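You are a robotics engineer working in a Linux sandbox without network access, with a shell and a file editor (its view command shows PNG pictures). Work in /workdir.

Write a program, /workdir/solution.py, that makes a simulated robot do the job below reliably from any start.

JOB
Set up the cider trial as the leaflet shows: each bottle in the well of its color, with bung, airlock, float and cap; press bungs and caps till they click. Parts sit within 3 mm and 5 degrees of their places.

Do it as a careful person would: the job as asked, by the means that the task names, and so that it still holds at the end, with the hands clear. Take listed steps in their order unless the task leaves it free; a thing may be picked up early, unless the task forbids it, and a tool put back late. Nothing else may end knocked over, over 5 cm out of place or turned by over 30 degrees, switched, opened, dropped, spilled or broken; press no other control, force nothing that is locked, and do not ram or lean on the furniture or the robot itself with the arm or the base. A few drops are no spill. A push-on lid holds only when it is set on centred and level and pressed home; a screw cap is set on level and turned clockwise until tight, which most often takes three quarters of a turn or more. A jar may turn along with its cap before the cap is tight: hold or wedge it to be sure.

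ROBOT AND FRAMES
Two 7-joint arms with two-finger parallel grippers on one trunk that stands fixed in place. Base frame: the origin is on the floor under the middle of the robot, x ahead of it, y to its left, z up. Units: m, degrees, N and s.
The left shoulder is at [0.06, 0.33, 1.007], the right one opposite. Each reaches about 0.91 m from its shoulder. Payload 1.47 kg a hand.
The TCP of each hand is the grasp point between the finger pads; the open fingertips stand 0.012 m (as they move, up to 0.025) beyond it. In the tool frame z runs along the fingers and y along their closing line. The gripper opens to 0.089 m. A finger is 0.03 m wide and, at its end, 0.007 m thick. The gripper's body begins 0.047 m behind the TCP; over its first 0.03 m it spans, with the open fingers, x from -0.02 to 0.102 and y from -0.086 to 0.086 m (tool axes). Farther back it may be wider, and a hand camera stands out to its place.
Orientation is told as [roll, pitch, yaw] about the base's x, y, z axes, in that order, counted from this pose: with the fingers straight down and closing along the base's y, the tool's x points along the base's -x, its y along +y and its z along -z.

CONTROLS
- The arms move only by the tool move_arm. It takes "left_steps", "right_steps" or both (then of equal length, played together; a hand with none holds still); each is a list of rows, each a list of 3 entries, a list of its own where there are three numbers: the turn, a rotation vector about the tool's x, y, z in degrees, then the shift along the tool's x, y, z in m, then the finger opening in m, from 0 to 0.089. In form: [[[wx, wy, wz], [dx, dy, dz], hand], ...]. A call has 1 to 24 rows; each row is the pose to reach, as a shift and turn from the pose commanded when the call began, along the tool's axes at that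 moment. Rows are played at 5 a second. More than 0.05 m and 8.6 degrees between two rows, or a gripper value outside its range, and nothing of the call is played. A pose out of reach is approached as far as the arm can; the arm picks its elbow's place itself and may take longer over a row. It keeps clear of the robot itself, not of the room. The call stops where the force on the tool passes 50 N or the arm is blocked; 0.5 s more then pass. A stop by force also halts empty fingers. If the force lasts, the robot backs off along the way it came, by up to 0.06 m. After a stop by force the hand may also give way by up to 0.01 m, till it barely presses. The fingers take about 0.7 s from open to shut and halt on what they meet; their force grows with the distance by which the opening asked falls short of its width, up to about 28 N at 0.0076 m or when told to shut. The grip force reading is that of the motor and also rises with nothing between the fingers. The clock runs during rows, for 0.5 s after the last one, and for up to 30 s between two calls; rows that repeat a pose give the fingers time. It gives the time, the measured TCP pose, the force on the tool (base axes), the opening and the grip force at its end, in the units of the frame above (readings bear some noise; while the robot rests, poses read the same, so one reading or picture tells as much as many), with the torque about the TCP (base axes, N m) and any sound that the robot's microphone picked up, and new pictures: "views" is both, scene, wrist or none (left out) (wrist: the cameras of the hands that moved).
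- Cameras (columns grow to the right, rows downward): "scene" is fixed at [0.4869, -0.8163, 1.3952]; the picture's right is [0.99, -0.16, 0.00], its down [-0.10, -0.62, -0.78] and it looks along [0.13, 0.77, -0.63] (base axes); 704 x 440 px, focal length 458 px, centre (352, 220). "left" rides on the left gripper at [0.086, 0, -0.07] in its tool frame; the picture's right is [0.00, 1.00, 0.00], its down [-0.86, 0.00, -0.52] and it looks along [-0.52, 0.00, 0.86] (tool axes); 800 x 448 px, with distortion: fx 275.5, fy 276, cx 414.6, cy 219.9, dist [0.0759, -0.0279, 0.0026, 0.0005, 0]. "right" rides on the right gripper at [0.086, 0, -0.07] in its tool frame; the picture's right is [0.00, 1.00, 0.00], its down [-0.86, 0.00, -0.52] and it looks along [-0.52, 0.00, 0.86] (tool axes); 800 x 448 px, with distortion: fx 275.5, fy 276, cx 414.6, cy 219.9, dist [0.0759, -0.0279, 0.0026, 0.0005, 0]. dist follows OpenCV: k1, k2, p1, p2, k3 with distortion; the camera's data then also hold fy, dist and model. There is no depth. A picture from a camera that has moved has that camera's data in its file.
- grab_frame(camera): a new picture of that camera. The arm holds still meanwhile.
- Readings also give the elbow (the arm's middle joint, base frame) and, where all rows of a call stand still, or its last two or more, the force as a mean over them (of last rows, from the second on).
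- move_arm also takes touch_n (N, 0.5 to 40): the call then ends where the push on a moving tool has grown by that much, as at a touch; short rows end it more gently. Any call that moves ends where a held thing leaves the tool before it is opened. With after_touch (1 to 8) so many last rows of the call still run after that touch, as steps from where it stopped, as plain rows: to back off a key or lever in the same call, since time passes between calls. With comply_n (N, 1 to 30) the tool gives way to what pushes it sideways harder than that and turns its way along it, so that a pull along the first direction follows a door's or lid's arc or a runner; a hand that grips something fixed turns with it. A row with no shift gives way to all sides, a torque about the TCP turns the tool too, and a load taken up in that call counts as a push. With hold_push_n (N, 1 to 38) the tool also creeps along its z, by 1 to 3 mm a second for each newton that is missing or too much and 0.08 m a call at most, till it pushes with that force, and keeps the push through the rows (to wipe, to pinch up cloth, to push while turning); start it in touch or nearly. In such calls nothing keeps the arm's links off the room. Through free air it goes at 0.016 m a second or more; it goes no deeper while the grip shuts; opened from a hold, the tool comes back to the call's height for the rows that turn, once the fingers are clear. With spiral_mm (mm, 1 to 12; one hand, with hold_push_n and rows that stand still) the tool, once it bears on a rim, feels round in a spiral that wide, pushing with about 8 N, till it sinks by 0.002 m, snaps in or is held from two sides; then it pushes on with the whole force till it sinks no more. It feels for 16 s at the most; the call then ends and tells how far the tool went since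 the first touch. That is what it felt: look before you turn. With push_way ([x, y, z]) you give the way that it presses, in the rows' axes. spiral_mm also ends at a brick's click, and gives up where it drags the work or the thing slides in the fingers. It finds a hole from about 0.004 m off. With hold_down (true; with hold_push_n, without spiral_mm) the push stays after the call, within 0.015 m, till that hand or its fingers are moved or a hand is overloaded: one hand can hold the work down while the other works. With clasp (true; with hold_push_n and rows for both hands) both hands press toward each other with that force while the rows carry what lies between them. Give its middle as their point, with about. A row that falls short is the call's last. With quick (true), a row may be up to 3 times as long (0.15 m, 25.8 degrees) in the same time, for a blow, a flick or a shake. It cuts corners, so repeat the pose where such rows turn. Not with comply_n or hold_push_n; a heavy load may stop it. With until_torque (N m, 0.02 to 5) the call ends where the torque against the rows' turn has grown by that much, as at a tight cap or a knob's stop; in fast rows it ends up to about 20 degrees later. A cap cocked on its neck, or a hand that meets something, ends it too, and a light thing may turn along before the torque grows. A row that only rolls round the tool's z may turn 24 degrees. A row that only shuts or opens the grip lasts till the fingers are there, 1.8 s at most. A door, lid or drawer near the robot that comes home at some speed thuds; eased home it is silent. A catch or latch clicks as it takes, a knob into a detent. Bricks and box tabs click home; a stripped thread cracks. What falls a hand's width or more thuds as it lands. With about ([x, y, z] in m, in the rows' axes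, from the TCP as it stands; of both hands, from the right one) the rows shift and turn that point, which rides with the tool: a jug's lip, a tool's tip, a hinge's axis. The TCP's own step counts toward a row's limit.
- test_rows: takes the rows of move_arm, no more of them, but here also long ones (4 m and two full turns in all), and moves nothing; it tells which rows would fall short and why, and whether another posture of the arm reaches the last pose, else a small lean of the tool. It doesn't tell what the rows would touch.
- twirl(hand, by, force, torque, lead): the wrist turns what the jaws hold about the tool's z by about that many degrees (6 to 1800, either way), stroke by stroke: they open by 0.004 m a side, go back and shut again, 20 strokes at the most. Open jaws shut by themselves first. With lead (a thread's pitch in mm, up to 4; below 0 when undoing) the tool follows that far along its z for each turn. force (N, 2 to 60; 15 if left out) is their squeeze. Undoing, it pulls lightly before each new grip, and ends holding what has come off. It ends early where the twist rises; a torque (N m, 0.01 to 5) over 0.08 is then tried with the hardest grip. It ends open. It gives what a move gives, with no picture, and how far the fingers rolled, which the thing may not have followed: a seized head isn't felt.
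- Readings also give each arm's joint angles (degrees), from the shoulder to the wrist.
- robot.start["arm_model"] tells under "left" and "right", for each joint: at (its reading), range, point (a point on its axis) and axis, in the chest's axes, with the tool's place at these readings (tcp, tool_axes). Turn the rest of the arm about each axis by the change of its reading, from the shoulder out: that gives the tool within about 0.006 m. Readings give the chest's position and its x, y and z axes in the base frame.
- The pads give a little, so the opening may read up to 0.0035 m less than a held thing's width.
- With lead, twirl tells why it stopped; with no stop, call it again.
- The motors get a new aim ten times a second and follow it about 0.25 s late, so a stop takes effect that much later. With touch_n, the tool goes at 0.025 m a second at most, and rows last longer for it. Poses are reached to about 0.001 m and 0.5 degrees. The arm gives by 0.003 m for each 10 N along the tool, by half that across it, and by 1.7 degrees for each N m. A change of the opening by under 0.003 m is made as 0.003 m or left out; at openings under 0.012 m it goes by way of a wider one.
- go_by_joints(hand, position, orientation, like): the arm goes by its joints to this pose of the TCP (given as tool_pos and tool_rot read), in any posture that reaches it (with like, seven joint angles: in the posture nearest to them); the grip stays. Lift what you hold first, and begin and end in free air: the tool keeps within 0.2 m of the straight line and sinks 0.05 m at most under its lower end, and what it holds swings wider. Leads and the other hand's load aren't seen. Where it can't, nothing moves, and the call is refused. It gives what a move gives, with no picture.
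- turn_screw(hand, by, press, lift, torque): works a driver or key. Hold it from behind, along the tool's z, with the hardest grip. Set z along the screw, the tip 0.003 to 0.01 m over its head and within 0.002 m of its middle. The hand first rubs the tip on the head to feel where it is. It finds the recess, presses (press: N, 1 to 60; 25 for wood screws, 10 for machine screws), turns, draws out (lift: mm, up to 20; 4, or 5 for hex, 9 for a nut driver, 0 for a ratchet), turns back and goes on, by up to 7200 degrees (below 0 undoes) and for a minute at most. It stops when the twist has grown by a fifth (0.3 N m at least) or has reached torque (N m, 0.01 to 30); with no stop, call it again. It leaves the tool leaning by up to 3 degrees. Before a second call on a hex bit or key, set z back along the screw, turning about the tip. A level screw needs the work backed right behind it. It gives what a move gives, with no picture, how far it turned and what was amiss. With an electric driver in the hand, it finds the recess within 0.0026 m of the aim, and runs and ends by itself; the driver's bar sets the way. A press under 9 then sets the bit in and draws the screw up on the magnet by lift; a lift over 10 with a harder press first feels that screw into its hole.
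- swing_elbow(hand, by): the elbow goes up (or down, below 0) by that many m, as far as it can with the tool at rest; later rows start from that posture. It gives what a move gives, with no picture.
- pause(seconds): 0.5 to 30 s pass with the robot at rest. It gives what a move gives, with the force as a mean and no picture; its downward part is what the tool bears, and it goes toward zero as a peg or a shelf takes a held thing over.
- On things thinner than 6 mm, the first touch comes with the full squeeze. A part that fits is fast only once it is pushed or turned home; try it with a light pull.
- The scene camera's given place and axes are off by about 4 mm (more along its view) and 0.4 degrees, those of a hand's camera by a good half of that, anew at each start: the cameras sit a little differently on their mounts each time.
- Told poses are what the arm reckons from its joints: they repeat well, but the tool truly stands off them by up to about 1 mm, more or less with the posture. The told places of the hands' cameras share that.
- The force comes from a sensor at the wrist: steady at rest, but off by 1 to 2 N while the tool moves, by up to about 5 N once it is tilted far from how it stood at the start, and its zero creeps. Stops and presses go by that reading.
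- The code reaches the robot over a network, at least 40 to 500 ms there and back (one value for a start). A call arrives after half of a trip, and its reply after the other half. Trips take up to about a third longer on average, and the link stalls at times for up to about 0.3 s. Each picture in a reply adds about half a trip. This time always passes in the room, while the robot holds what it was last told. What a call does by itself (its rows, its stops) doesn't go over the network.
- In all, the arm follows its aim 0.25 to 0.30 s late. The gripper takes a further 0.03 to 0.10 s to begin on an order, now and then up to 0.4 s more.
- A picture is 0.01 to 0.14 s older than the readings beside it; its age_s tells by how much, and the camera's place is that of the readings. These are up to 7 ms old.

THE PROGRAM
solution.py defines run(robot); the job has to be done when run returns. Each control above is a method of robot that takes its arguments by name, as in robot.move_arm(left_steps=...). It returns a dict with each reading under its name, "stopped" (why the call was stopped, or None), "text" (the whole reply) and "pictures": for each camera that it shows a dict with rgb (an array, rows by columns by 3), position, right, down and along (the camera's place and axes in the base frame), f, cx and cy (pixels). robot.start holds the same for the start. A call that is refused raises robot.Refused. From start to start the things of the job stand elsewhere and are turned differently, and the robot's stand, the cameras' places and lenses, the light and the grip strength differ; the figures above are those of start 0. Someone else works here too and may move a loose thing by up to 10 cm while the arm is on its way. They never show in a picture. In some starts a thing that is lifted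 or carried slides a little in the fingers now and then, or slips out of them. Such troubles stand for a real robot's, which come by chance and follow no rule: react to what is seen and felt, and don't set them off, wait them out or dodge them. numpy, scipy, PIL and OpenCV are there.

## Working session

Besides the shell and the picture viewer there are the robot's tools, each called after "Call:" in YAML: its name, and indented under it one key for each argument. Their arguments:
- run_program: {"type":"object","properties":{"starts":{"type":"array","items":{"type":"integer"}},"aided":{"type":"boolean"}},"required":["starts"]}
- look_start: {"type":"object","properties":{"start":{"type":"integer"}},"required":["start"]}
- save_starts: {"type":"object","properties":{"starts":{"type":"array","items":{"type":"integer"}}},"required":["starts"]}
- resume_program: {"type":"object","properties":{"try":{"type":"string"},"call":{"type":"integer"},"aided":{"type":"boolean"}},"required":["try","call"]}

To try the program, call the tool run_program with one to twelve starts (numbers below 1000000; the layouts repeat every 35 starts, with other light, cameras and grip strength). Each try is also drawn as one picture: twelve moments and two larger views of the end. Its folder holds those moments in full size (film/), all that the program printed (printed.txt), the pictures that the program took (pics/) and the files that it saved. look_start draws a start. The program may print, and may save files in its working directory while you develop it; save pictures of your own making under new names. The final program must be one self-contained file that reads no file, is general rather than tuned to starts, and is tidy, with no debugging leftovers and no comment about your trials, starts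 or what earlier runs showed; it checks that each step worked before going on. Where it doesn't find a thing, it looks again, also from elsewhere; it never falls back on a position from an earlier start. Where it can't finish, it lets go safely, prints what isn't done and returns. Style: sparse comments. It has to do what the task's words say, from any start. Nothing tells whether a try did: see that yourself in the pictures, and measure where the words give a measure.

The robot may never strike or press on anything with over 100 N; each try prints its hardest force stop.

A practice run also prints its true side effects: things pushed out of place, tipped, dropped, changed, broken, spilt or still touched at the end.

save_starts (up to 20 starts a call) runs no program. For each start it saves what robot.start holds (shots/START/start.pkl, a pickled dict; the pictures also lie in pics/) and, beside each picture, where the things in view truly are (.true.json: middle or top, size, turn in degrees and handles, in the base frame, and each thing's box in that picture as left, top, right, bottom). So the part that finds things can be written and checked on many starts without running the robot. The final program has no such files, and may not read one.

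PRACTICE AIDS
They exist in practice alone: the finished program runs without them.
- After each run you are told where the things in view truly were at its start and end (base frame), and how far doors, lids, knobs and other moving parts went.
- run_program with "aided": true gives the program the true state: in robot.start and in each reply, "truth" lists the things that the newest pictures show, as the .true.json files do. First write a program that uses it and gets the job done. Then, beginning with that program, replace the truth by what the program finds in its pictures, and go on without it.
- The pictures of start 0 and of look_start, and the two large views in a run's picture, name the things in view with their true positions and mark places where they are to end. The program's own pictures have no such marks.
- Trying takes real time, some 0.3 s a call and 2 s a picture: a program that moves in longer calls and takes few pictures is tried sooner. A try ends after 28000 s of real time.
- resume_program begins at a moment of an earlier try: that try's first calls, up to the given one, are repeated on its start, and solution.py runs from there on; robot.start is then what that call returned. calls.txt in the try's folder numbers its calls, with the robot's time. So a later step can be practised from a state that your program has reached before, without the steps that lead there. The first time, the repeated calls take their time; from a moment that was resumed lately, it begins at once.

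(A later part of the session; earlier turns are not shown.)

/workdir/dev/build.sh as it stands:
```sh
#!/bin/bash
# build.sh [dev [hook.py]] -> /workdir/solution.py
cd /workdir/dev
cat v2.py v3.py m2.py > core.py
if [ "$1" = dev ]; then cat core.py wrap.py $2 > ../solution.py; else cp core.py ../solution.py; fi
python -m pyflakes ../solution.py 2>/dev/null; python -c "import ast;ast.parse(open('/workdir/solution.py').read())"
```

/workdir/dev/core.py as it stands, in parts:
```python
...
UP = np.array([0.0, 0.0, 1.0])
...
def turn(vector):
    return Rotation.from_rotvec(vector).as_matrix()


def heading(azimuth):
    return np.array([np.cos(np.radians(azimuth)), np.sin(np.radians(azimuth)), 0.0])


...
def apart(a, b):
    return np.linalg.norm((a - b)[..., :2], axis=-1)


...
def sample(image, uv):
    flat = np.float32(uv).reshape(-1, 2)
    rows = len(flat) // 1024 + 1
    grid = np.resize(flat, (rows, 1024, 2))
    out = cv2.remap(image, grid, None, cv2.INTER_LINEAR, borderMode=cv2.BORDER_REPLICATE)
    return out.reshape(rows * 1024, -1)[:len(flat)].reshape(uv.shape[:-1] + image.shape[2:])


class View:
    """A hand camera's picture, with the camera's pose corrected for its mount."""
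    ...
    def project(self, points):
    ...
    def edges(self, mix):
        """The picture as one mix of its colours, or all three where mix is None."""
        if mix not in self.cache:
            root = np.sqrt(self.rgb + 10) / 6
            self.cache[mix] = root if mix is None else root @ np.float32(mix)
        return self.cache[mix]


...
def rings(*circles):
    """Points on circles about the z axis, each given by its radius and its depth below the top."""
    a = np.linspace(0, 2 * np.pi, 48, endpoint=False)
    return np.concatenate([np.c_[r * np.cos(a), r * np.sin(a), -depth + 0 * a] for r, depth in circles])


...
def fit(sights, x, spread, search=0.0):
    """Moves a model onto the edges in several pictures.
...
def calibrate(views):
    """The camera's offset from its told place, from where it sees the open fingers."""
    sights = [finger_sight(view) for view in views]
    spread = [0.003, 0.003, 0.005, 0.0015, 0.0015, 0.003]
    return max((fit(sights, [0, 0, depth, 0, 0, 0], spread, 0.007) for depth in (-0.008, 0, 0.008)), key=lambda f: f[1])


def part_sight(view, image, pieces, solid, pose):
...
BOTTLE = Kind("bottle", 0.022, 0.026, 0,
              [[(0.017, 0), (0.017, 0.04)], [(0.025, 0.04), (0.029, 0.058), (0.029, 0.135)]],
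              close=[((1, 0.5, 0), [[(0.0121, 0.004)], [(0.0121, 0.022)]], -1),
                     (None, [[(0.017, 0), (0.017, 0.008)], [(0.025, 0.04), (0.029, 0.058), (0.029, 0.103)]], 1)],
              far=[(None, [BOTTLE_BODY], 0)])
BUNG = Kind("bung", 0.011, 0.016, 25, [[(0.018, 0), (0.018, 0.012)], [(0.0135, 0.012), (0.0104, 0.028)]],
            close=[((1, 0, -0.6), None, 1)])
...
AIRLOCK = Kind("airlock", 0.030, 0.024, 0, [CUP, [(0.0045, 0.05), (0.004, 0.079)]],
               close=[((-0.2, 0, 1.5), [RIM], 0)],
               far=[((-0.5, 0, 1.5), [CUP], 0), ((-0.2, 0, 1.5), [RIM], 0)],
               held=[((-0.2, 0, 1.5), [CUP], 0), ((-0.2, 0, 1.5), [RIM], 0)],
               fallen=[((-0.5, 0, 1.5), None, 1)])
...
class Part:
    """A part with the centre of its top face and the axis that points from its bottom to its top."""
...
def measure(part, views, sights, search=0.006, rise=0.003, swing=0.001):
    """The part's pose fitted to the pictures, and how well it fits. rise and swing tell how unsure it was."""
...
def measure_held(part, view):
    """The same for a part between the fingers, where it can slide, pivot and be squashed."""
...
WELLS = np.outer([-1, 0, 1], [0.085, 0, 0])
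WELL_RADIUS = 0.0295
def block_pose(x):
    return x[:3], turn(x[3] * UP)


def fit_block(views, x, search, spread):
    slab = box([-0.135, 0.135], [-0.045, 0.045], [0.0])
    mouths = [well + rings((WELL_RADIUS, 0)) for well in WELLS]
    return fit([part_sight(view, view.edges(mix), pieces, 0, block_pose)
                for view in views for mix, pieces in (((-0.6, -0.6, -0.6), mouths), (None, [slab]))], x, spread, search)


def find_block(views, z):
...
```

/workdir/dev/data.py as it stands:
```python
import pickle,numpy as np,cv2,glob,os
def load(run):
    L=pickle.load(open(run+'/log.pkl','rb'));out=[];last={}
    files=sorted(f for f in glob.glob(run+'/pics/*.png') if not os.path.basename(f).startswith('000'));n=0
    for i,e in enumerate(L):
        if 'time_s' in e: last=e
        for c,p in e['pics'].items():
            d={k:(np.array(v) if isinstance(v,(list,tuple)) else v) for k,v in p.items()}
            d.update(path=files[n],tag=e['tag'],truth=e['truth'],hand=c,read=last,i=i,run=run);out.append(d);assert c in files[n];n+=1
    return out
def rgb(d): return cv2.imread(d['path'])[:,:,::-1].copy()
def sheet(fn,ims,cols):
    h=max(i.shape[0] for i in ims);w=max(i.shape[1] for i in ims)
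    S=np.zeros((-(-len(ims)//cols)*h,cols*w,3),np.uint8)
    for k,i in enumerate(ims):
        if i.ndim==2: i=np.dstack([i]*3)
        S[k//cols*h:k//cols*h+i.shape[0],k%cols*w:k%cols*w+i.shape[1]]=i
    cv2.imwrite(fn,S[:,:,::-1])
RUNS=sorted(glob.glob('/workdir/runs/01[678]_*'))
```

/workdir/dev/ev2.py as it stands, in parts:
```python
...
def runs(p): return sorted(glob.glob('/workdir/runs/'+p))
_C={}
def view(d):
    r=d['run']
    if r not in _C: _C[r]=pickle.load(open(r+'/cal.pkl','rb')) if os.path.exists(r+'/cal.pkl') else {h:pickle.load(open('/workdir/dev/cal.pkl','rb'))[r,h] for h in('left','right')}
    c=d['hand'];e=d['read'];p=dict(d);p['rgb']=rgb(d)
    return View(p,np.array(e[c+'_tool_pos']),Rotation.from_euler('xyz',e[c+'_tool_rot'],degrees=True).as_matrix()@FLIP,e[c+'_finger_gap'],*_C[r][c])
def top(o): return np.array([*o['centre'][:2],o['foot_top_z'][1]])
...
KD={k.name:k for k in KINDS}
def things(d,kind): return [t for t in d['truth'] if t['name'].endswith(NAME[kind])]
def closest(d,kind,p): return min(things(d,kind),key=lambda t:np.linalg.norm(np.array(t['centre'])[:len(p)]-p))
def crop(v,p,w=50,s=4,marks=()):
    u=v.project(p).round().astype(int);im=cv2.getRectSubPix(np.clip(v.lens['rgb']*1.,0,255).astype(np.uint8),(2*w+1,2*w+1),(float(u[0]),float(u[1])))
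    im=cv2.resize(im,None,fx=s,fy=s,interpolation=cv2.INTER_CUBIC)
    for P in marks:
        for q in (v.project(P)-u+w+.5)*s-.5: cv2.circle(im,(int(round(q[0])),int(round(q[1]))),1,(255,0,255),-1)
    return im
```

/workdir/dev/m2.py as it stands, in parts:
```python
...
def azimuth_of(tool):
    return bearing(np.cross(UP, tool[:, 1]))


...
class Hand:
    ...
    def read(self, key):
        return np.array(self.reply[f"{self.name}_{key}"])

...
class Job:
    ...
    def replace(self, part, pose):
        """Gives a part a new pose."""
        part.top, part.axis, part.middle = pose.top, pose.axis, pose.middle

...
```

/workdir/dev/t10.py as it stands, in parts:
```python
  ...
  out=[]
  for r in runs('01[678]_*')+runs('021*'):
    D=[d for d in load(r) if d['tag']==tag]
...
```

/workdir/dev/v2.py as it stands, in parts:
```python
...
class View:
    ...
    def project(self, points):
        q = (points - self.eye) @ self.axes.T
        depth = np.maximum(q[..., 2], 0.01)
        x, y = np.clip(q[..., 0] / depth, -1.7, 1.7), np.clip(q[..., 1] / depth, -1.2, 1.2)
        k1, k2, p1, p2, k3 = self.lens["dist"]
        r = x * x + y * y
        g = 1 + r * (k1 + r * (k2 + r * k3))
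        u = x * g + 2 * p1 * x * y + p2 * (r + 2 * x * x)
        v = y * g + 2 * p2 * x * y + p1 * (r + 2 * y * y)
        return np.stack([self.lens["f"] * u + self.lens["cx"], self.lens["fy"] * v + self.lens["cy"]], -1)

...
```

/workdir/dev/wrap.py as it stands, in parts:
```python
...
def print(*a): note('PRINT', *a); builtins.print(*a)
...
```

```bash
cd /workdir/dev && cat > t11.py <<'E'
from ev2 import *
O=[]
for r in runs('021*')+runs('018_start1[01]'):
    V=[view(d) for d in load(r) if d['tag'].startswith(('survey','over')) and d['hand']=='left']
    row=[]
    g=np.stack(np.meshgrid(np.arange(1.1,.7,-.002),np.arange(.6,.1,-.002),[0.],indexing='ij'),-1)[:,:,0]
    for z in (.74,.82,.84,.86,.88):
        im=np.dstack([sample(v.rgb,v.project(g+z*UP)).mean(2) for v in (V[0],V[1],V[1])]).clip(0,255).astype(np.uint8).copy()
        for x in(.8,.9,1.): im[int((1.1-x)/.002),::6]=(255,255,0)
        row.append(im)
    O.append(np.hstack(row))
sheet('/workdir/pics/a.png',O,1)
E
python t11.py
```

```text
(no output)
```

View /workdir/pics/a.png

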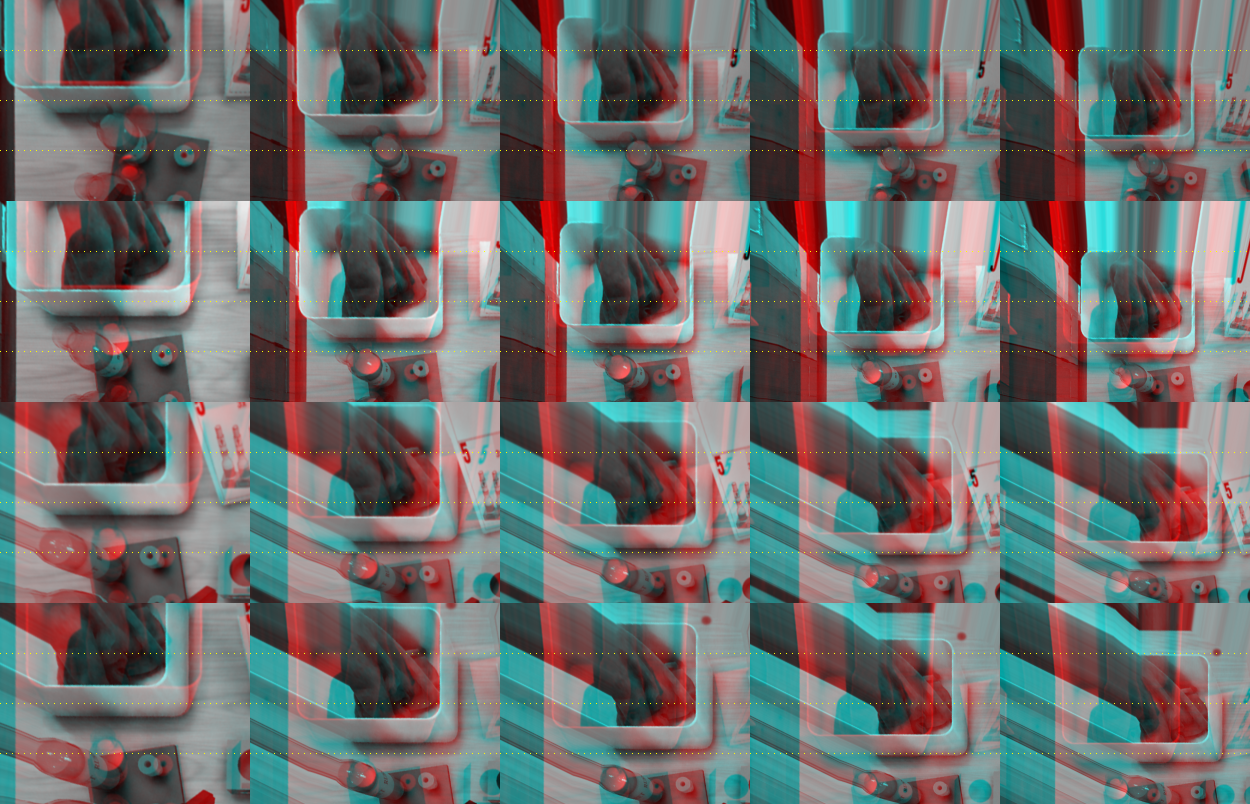

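```bash
cd /workdir/dev
cat > t12.py <<'E'
from ev2 import *
res={}
for r in runs('01[678]_*'):
    D=load(r);B,q=find_block([view(d) for d in D if d['tag']=='over'],.775);n=0
    for d in D:
        if d['tag']!='bottle target': continue
        v=view(d);b=things(d,'block')[0]
        t=closest(d,'bottle',v.tcp-.07*UP)
        if abs(t['centre'][2]-v.tcp[2]+.075)>.02: continue
        y=np.radians(b['yaw']);W=np.array([*b['centre'][:2],.775])+WELLS@turn(y*UP).T
        aimp=v.tcp+.05*heading(azimuth_of(v.tool));k=apart(W,aimp).argmin()
        held,hq=measure_held(Part(BOTTLE,top(t)),v);off=held.top-top(t);out=heading(azimuth_of(v.tool))
        for name,sp in(('tight',.0005),('mid',.002),('loose',.005)):
            x,q=fit_block([v],B,.006,[.003,.003,sp,.01]);o,a=block_pose(x);E=o+WELLS@a.T;e=E[apart(E,W[k]).argmin()]-W[k]
            res.setdefault(name,[]).append([1000*(e-off)@out,1000*np.cross(out,e-off)[2],1000*e[2],q])
        def one(x): return x[:3],np.eye(3)
        for name,sp in(('one',.0005),):
            o,a=block_pose(fit_block([v],B,.006,[.003,.003,.002,.01])[0]);E=o+WELLS@a.T;w=E[apart(E,W[k]).argmin()]
            x,q=fit([part_sight(v,v.edges((-.6,-.6,-.6)),[rings((WELL_RADIUS,0))],0,one)],w,[.003,.003,sp]);e=x-W[k]
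            res.setdefault(name,[]).append([1000*(e-off)@out,1000*np.cross(out,e-off)[2],1000*e[2],q])
for k,a in res.items(): a=np.array(a);print(k,len(a),'mean',a.mean(0),'sd',a.std(0),'max',np.abs(a).max(0),'qmin',a[:,3].min())
E
python t12.py
```

```text
tight 60 mean [0.771 0.439 0.346 0.799] sd [0.802 0.549 0.702 0.129] max [2.451 1.882 1.622 1.   ] qmin 0.5992146730422974
mid 60 mean [0.792 0.431 0.169 0.8  ] sd [0.806 0.543 0.562 0.128] max [2.444 1.905 1.557 1.   ] qmin 0.5918963551521301
loose 60 mean [0.793 0.429 0.149 0.8  ] sd [0.806 0.541 0.576 0.129] max [2.435 1.901 1.545 1.   ] qmin 0.5715441107749939
one 60 mean [0.829 0.459 0.133 0.879] sd [0.819 0.546 0.56  0.174] max [2.526 1.847 1.57  1.   ] qmin 0.0
```

```bash
cd /workdir/dev && cat > t12.py <<'E'
from ev2 import *
import core
res={}
for r in runs('01[678]_*'):
    D=load(r);B,q=find_block([view(d) for d in D if d['tag']=='over'],.775);n=0
    for d in D:
        if d['tag']!='bottle target': continue
        v=view(d);b=things(d,'block')[0]
        t=closest(d,'bottle',v.tcp-.07*UP)
        if abs(t['centre'][2]-v.tcp[2]+.075)>.02: continue
        y=np.radians(b['yaw']);W=np.array([*b['centre'][:2],.775])+WELLS@turn(y*UP).T
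        aimp=v.tcp+.05*heading(azimuth_of(v.tool));k=apart(W,aimp).argmin()
        held,hq=measure_held(Part(BOTTLE,top(t)),v);off=held.top-top(t);out=heading(azimuth_of(v.tool))
        res.setdefault('held',[]).append([1000*off@out,1000*np.cross(out,off)[2],1000*off[2],np.degrees(held.axis@out)])
        g=v.tcp-top(t);res.setdefault('tcp',[]).append([1000*g@out,1000*np.cross(out,g)[2],1000*g[2],0])
        for R in (.0295,.0305,.0315):
            core.WELL_RADIUS=R
            x,q=fit_block([v],B,.006,[.003,.003,.002,.01]);o,a=block_pose(x);E=o+WELLS@a.T;e=E[apart(E,W[k]).argmin()]-W[k]
            res.setdefault(R,[]).append([1000*(e)@out,1000*np.cross(out,e)[2],1000*e[2],q])
        core.WELL_RADIUS=.0295
for k,a in res.items(): a=np.array(a);print(k,len(a),'mean',a.mean(0),'sd',a.std(0),'max',np.abs(a).max(0),'qmin',a[:,3].min())
E
python t12.py
```

```text
held 60 mean [-0.357 -0.019 -0.398 -0.309] sd [0.558 0.412 1.513 0.624] max [1.641 0.917 4.553 1.738] qmin -1.2332637100103583
tcp 60 mean [-2.39  -0.     6.505  0.   ] sd [2.376 0.444 0.721 0.   ] max [9.14  1.029 9.6   0.   ] qmin 0.0
0.0295 60 mean [0.435 0.412 0.169 0.8  ] sd [0.633 0.596 0.562 0.128] max [1.885 1.984 1.557 1.   ] qmin 0.5918963551521301
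0.0305 60 mean [ 0.436  0.39  -0.04   0.801] sd [0.659 0.604 0.697 0.125] max [1.899 2.001 1.903 1.   ] qmin 0.5919961929321289
0.0315 60 mean [ 0.454  0.439 -0.273  0.773] sd [0.856 0.763 0.747 0.136] max [2.554 2.672 2.223 0.969] qmin 0.4931904375553131
```

```bash
cd /workdir/dev && cat > t13.py <<'E'
from ev2 import *
import core,ev2,sys
P=View.project
for sh in (0,-.5,-1.):
  View.project=lambda s,p:P(s,p)+sh
  res={};ev2._C.clear()
  for r in runs('01[678]_*'):
    D=load(r);O=[d for d in D if d['tag']=='over'];view(O[0])
    for h in('left','right'): ev2._C[r][h]=(calibrate([view(d) for d in O if d['hand']==h])[0],ev2._C[r][h][1])
    B,q=find_block([view(d) for d in O],.775)
    for d in D:
        if not d['tag'].endswith(' target'): continue
        k=KD[d['tag'].split()[0]];v=view(d);out=heading(azimuth_of(v.tool))
        t=closest(d,k.name,v.tcp-k.height/2*UP)
        if np.linalg.norm(top(t)-v.tcp)>.04: continue
        held,hq=measure_held(Part(k,top(t)),v);off=held.top-top(t);aimp=v.tcp+.05*out
        if k is BOTTLE:
            b=things(d,'block')[0];y=np.radians(b['yaw']);W=np.array([*b['centre'][:2],.775])+WELLS@turn(y*UP).T;w=W[apart(W,aimp).argmin()]
            x,q=fit_block([v],B,.006,[.003,.003,.002,.01]);o,a=block_pose(x);E=o+WELLS@a.T;e=E[apart(E,w).argmin()]-w
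        else:
            bk={BUNG:BOTTLE,AIRLOCK:BUNG}.get(k,AIRLOCK);w=top(closest(d,bk.name,np.r_[aimp[:2],.9]))
            p,q=measure(Part(bk,w),[v],bk.close,.006,.0005);e=p.top-w
        res.setdefault(k.name,[]).append([1000*off@out,1000*np.cross(out,off)[2],1000*(e-off)@out,1000*np.cross(out,e-off)[2],q])
  print(sh)
  for k,a in res.items(): a=np.array(a);print('%8s'%k,len(a),'mean',a.mean(0).round(2),'sd',a.std(0).round(2),'max',np.abs(a).max(0).round(1),'qmin %.2f'%a[:,4].min())
E
time python t13.py
```

```text
0
  bottle 60 mean [-0.33  0.01  0.76  0.45  0.8 ] sd [0.59 0.41 0.79 0.55 0.13] max [1.9 1.  2.5 1.9 1. ] qmin 0.58
    bung 54 mean [-0.09  0.12  1.21  0.1   0.8 ] sd [0.44 0.46 0.76 0.48 0.12] max [0.9 1.3 2.6 1.1 0.9] qmin 0.00
 airlock 53 mean [-0.4  -0.05  0.2   0.17  0.95] sd [0.44 0.52 0.6  0.51 0.04] max [1.5 1.3 1.7 1.4 1. ] qmin 0.81
   float 53 mean [-0.12  0.08 -0.38  0.2   0.99] sd [0.47 0.62 0.64 0.46 0.03] max [1.2 1.2 2.4 1.2 1. ] qmin 0.81
     cap 49 mean [-0.6   0.06  0.14  0.28  0.99] sd [0.51 0.51 0.64 0.48 0.03] max [1.5 1.3 1.3 1.4 1. ] qmin 0.84
-0.5
  bottle 60 mean [-0.35  0.    0.51  0.18  0.8 ] sd [0.6  0.4  0.81 0.57 0.13] max [1.8 1.  2.2 1.7 1. ] qmin 0.59
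    bung 54 mean [-0.18  0.09  1.11 -0.04  0.8 ] sd [0.49 0.46 0.74 0.48 0.12] max [1.1 1.3 2.5 1.  0.9] qmin 0.00
 airlock 53 mean [-0.41 -0.06  0.04  0.    0.95] sd [0.45 0.53 0.59 0.51 0.05] max [1.5 1.3 1.6 1.3 1. ] qmin 0.77
   float 53 mean [-0.21  0.03 -0.41  0.12  0.99] sd [0.53 0.64 0.67 0.46 0.03] max [1.5 1.3 2.5 1.1 1. ] qmin 0.90
     cap 49 mean [-0.61  0.01  0.07  0.24  0.99] sd [0.54 0.53 0.6  0.48 0.03] max [1.5 1.3 1.3 1.3 1. ] qmin 0.84
-1.0
  bottle 60 mean [-0.38 -0.02  0.23 -0.08  0.8 ] sd [0.59 0.39 0.78 0.56 0.13] max [2.  1.  2.1 1.4 1. ] qmin 0.59
    bung 54 mean [-0.22  0.05  0.98 -0.18  0.81] sd [0.49 0.45 0.72 0.48 0.12] max [1.  1.2 2.4 1.1 0.9] qmin 0.00
 airlock 53 mean [-0.43 -0.05 -0.13 -0.18  0.95] sd [0.44 0.51 0.59 0.51 0.05] max [1.4 1.3 1.8 1.3 1. ] qmin 0.79
   float 53 mean [-0.3  -0.02 -0.48  0.03  0.99] sd [0.62 0.62 0.75 0.48 0.03] max [2.4 1.3 2.6 1.1 1. ] qmin 0.81
     cap 49 mean [-0.68 -0.03  0.03  0.19  0.99] sd [0.52 0.49 0.62 0.48 0.02] max [1.5 1.3 1.3 1.3 1. ] qmin 0.85
real	1m0.747s
user	1m16.431s
sys	0m0.915s
```

```bash
cd /workdir/dev && python - <<'E'
import re
s=open('v2.py').read()
s=s.replace('''self.lens["fy"] * v + self.lens["cy"]], -1)''','''self.lens["fy"] * v + self.lens["cy"]], -1) - 0.5''')
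open('v2.py','w').write(s)
E
./build.sh dev; cat > recal.py <<'E'
from ev2 import *
import ev2
C=pickle.load(open('cal.pkl','rb'))
for r in runs('01[678]_*'):
    O=[d for d in load(r) if d['tag']=='over']
    for h in('left','right'): C[r,h]=(calibrate([view(d) for d in O if d['hand']==h])[0],C[r,h][1])
pickle.dump(C,open('cal.pkl','wb'))
E
python recal.py; cat > t14.py <<'E'
from ev2 import *
ims=[]
for r in runs('01[678]_*')[::2]:
    d=[d for d in load(r) if d['tag']=='bung target']
    if not d: continue
    d=d[-1];v=view(d);aimp=v.tcp+.05*heading(azimuth_of(v.tool));w=top(closest(d,'bottle',aimp[:2]))
    ims.append(crop(v,w-.008*UP,42,3,[w+rings((.0121,.004),(.0121,.022),(.017,0))[::3]]))
sheet('/workdir/pics/a.png',ims,5)
E
python t14.py
```

```text
(no output)
```

View /workdir/pics/a.png

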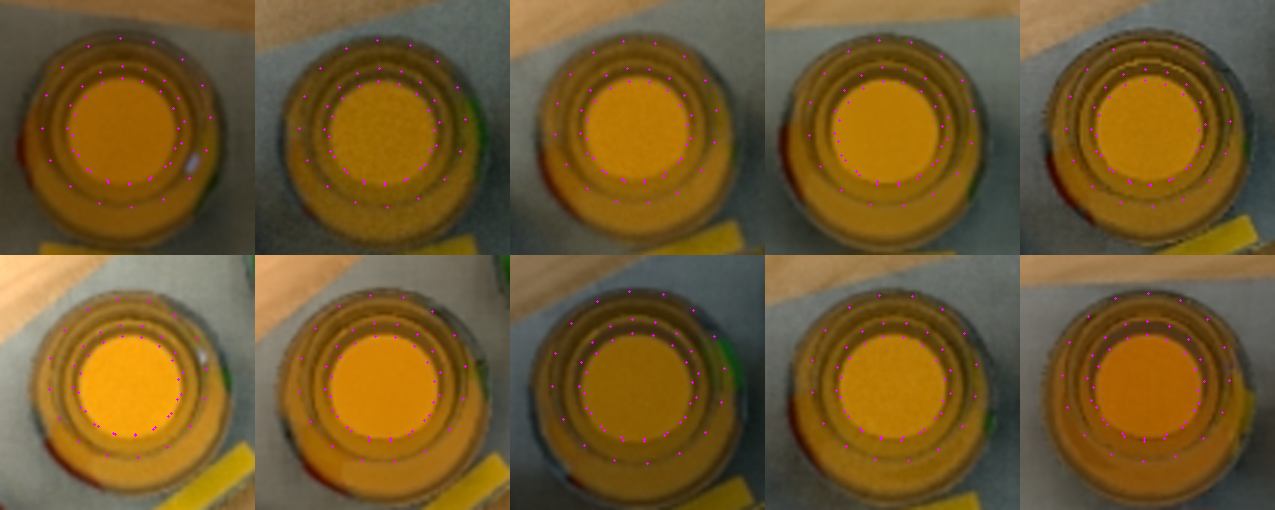

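```bash
cd /workdir/dev && cat > t14.py <<'E'
from ev2 import *
S={}
for r in runs('01[678]_*'):
    for d in load(r):
        if d['tag'] in('bung target','bottle nadir','bottle pre','bottle placed'):
            v=view(d);out=heading(azimuth_of(v.tool));aimp=v.tcp+.05*out*(d['tag']!='bottle pre');w=top(closest(d,'bottle',aimp[:2]));off=0
            if apart(w,aimp)>.04 or w[2]>.89: continue
            if d['tag']=='bung target':
                t=top(closest(d,'bung',v.tcp));off=measure_held(Part(BUNG,t),v)[0].top-t
                if np.linalg.norm(t-v.tcp)>.04: continue
            S.setdefault(d['tag'],[]).append((v,w,out,off))
def A(d1,d2,r=.0121): return ((1,.5,0),[rings((r,d1)),rings((r,d2))],-1)
B=BOTTLE.close[1]
lip=(None,[rings((.017,0),(.017,.008))],0)
body=(None,[rings((.025,.04),(.029,.058),(.029,.103))],0)
for name,sights in dict(now=BOTTLE.close,A=[A(.004,.022)],B=[B],lip=[lip],body=[body],A2=[A(.002,.022)],A3=[A(.002,.018)],A2B=[A(.002,.018),B],A2lip=[A(.002,.02),lip]).items():
    s='%6s'%name
    for tag,L in S.items():
        a=[]
        for v,w,out,off in L:
            p,q=measure(Part(BOTTLE,w),[v],sights,.006,.0005);e=p.top-w-off;a.append([1000*e@out,1000*np.cross(out,e)[2],q])
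        a=np.array(a);s+=' |%s %5.2f+-%.2f lat+-%.2f q%.2f'%(tag[-5:],np.median(a[:,0]),a[:,0].std(),a[:,1].std(),np.percentile(a[:,2],3))
    print(s)
E
python t14.py
```

```text
   now |nadir -0.02+-0.48 lat+-0.57 q0.82 |e pre -0.12+-0.41 lat+-0.54 q0.78 |laced  0.03+-0.46 lat+-0.64 q0.87 |arget  1.10+-0.74 lat+-0.48 q0.70
     A |nadir -0.02+-0.47 lat+-0.57 q1.00 |e pre -0.25+-0.39 lat+-0.55 q1.00 |laced  0.01+-0.44 lat+-0.63 q1.00 |arget  0.38+-0.52 lat+-0.46 q1.00
     B |nadir -0.06+-0.62 lat+-0.76 q0.68 |e pre  0.05+-0.58 lat+-0.55 q0.69 |laced  0.20+-0.56 lat+-0.64 q0.82 |arget  1.61+-0.61 lat+-0.49 q0.78
   lip |nadir -1.69+-3.43 lat+-2.85 q0.51 |e pre  2.95+-2.37 lat+-1.59 q0.46 |laced -4.73+-4.97 lat+-2.91 q0.50 |arget -7.29+-2.20 lat+-2.20 q0.57
  body |nadir -0.06+-0.62 lat+-0.76 q0.68 |e pre -1.59+-1.00 lat+-0.89 q0.60 |laced  0.20+-0.56 lat+-0.64 q0.82 |arget  1.78+-0.62 lat+-0.49 q0.82
    A2 |nadir -0.02+-0.47 lat+-0.57 q1.00 |e pre -0.14+-0.40 lat+-0.55 q1.00 |laced  0.01+-0.44 lat+-0.63 q1.00 |arget  0.33+-0.52 lat+-0.46 q1.00
    A3 |nadir -0.07+-0.46 lat+-0.57 q1.00 |e pre  0.31+-0.44 lat+-0.55 q0.74 |laced  0.02+-0.42 lat+-0.64 q1.00 |arget  0.01+-0.52 lat+-0.46 q1.00
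   A2B |nadir -0.04+-0.47 lat+-0.57 q0.83 |e pre  0.08+-0.42 lat+-0.54 q0.73 |laced  0.04+-0.44 lat+-0.64 q0.86 |arget  0.75+-0.86 lat+-0.48 q0.67
 A2lip |nadir -0.03+-0.52 lat+-0.59 q0.43 |e pre  0.02+-0.41 lat+-0.55 q0.73 |laced -0.04+-0.48 lat+-0.65 q0.60 |arget  0.39+-0.57 lat+-0.45 q0.69
```

```bash
cd /workdir/dev && cat > t15.py <<'E'
from ev2 import *
L=[]
for r in runs('01[678]_*'):
    for d in load(r):
        if d['tag']=='bottle target':
            v=view(d);t=top(closest(d,'bottle',v.tcp-.07*UP))
            if np.linalg.norm(t-v.tcp)<.04: L.append((v,t,heading(azimuth_of(v.tool))))
def A(d1,d2,r=.0121): return ((1,.5,0),[rings((r,d1)),rings((r,d2))],-1)
B=BOTTLE.close[1]
for name,s in dict(now=BOTTLE.held,A=[A(.002,.021)],AB=[A(.002,.021),B],B=[B]).items():
    BOTTLE.held=s;a=[]
    for v,t,out in L:
        p,q=measure_held(Part(BOTTLE,t),v);e=p.top-t;a.append([1000*e@out,1000*np.cross(out,e)[2],1000*e[2],np.degrees(p.axis@out),q])
    a=np.array(a);print(name,a.mean(0),a.std(0),np.abs(a).max(0),a[:,4].min())
E
python t15.py
```

```text
now [-0.352  0.    -0.489 -0.287  0.923] [0.596 0.4   1.579 0.588 0.044] [1.78  1.016 4.412 1.593 1.   ] 0.8098184466362
A [-0.372 -0.    -1.433 -0.793  0.999] [0.586 0.391 1.836 0.396 0.006] [1.618 0.993 4.169 1.383 1.   ] 0.9655172228813171
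AB [ 0.144  0.     0.249 -0.221  0.925] [0.501 0.402 1.256 0.403 0.046] [1.487 1.013 4.099 1.453 0.992] 0.7686318159103394
B [-0.404  0.023 -1.247  0.186  0.889] [1.466 0.385 2.944 0.456 0.072] [4.84  1.037 5.28  2.286 1.   ] 0.6129032373428345
```

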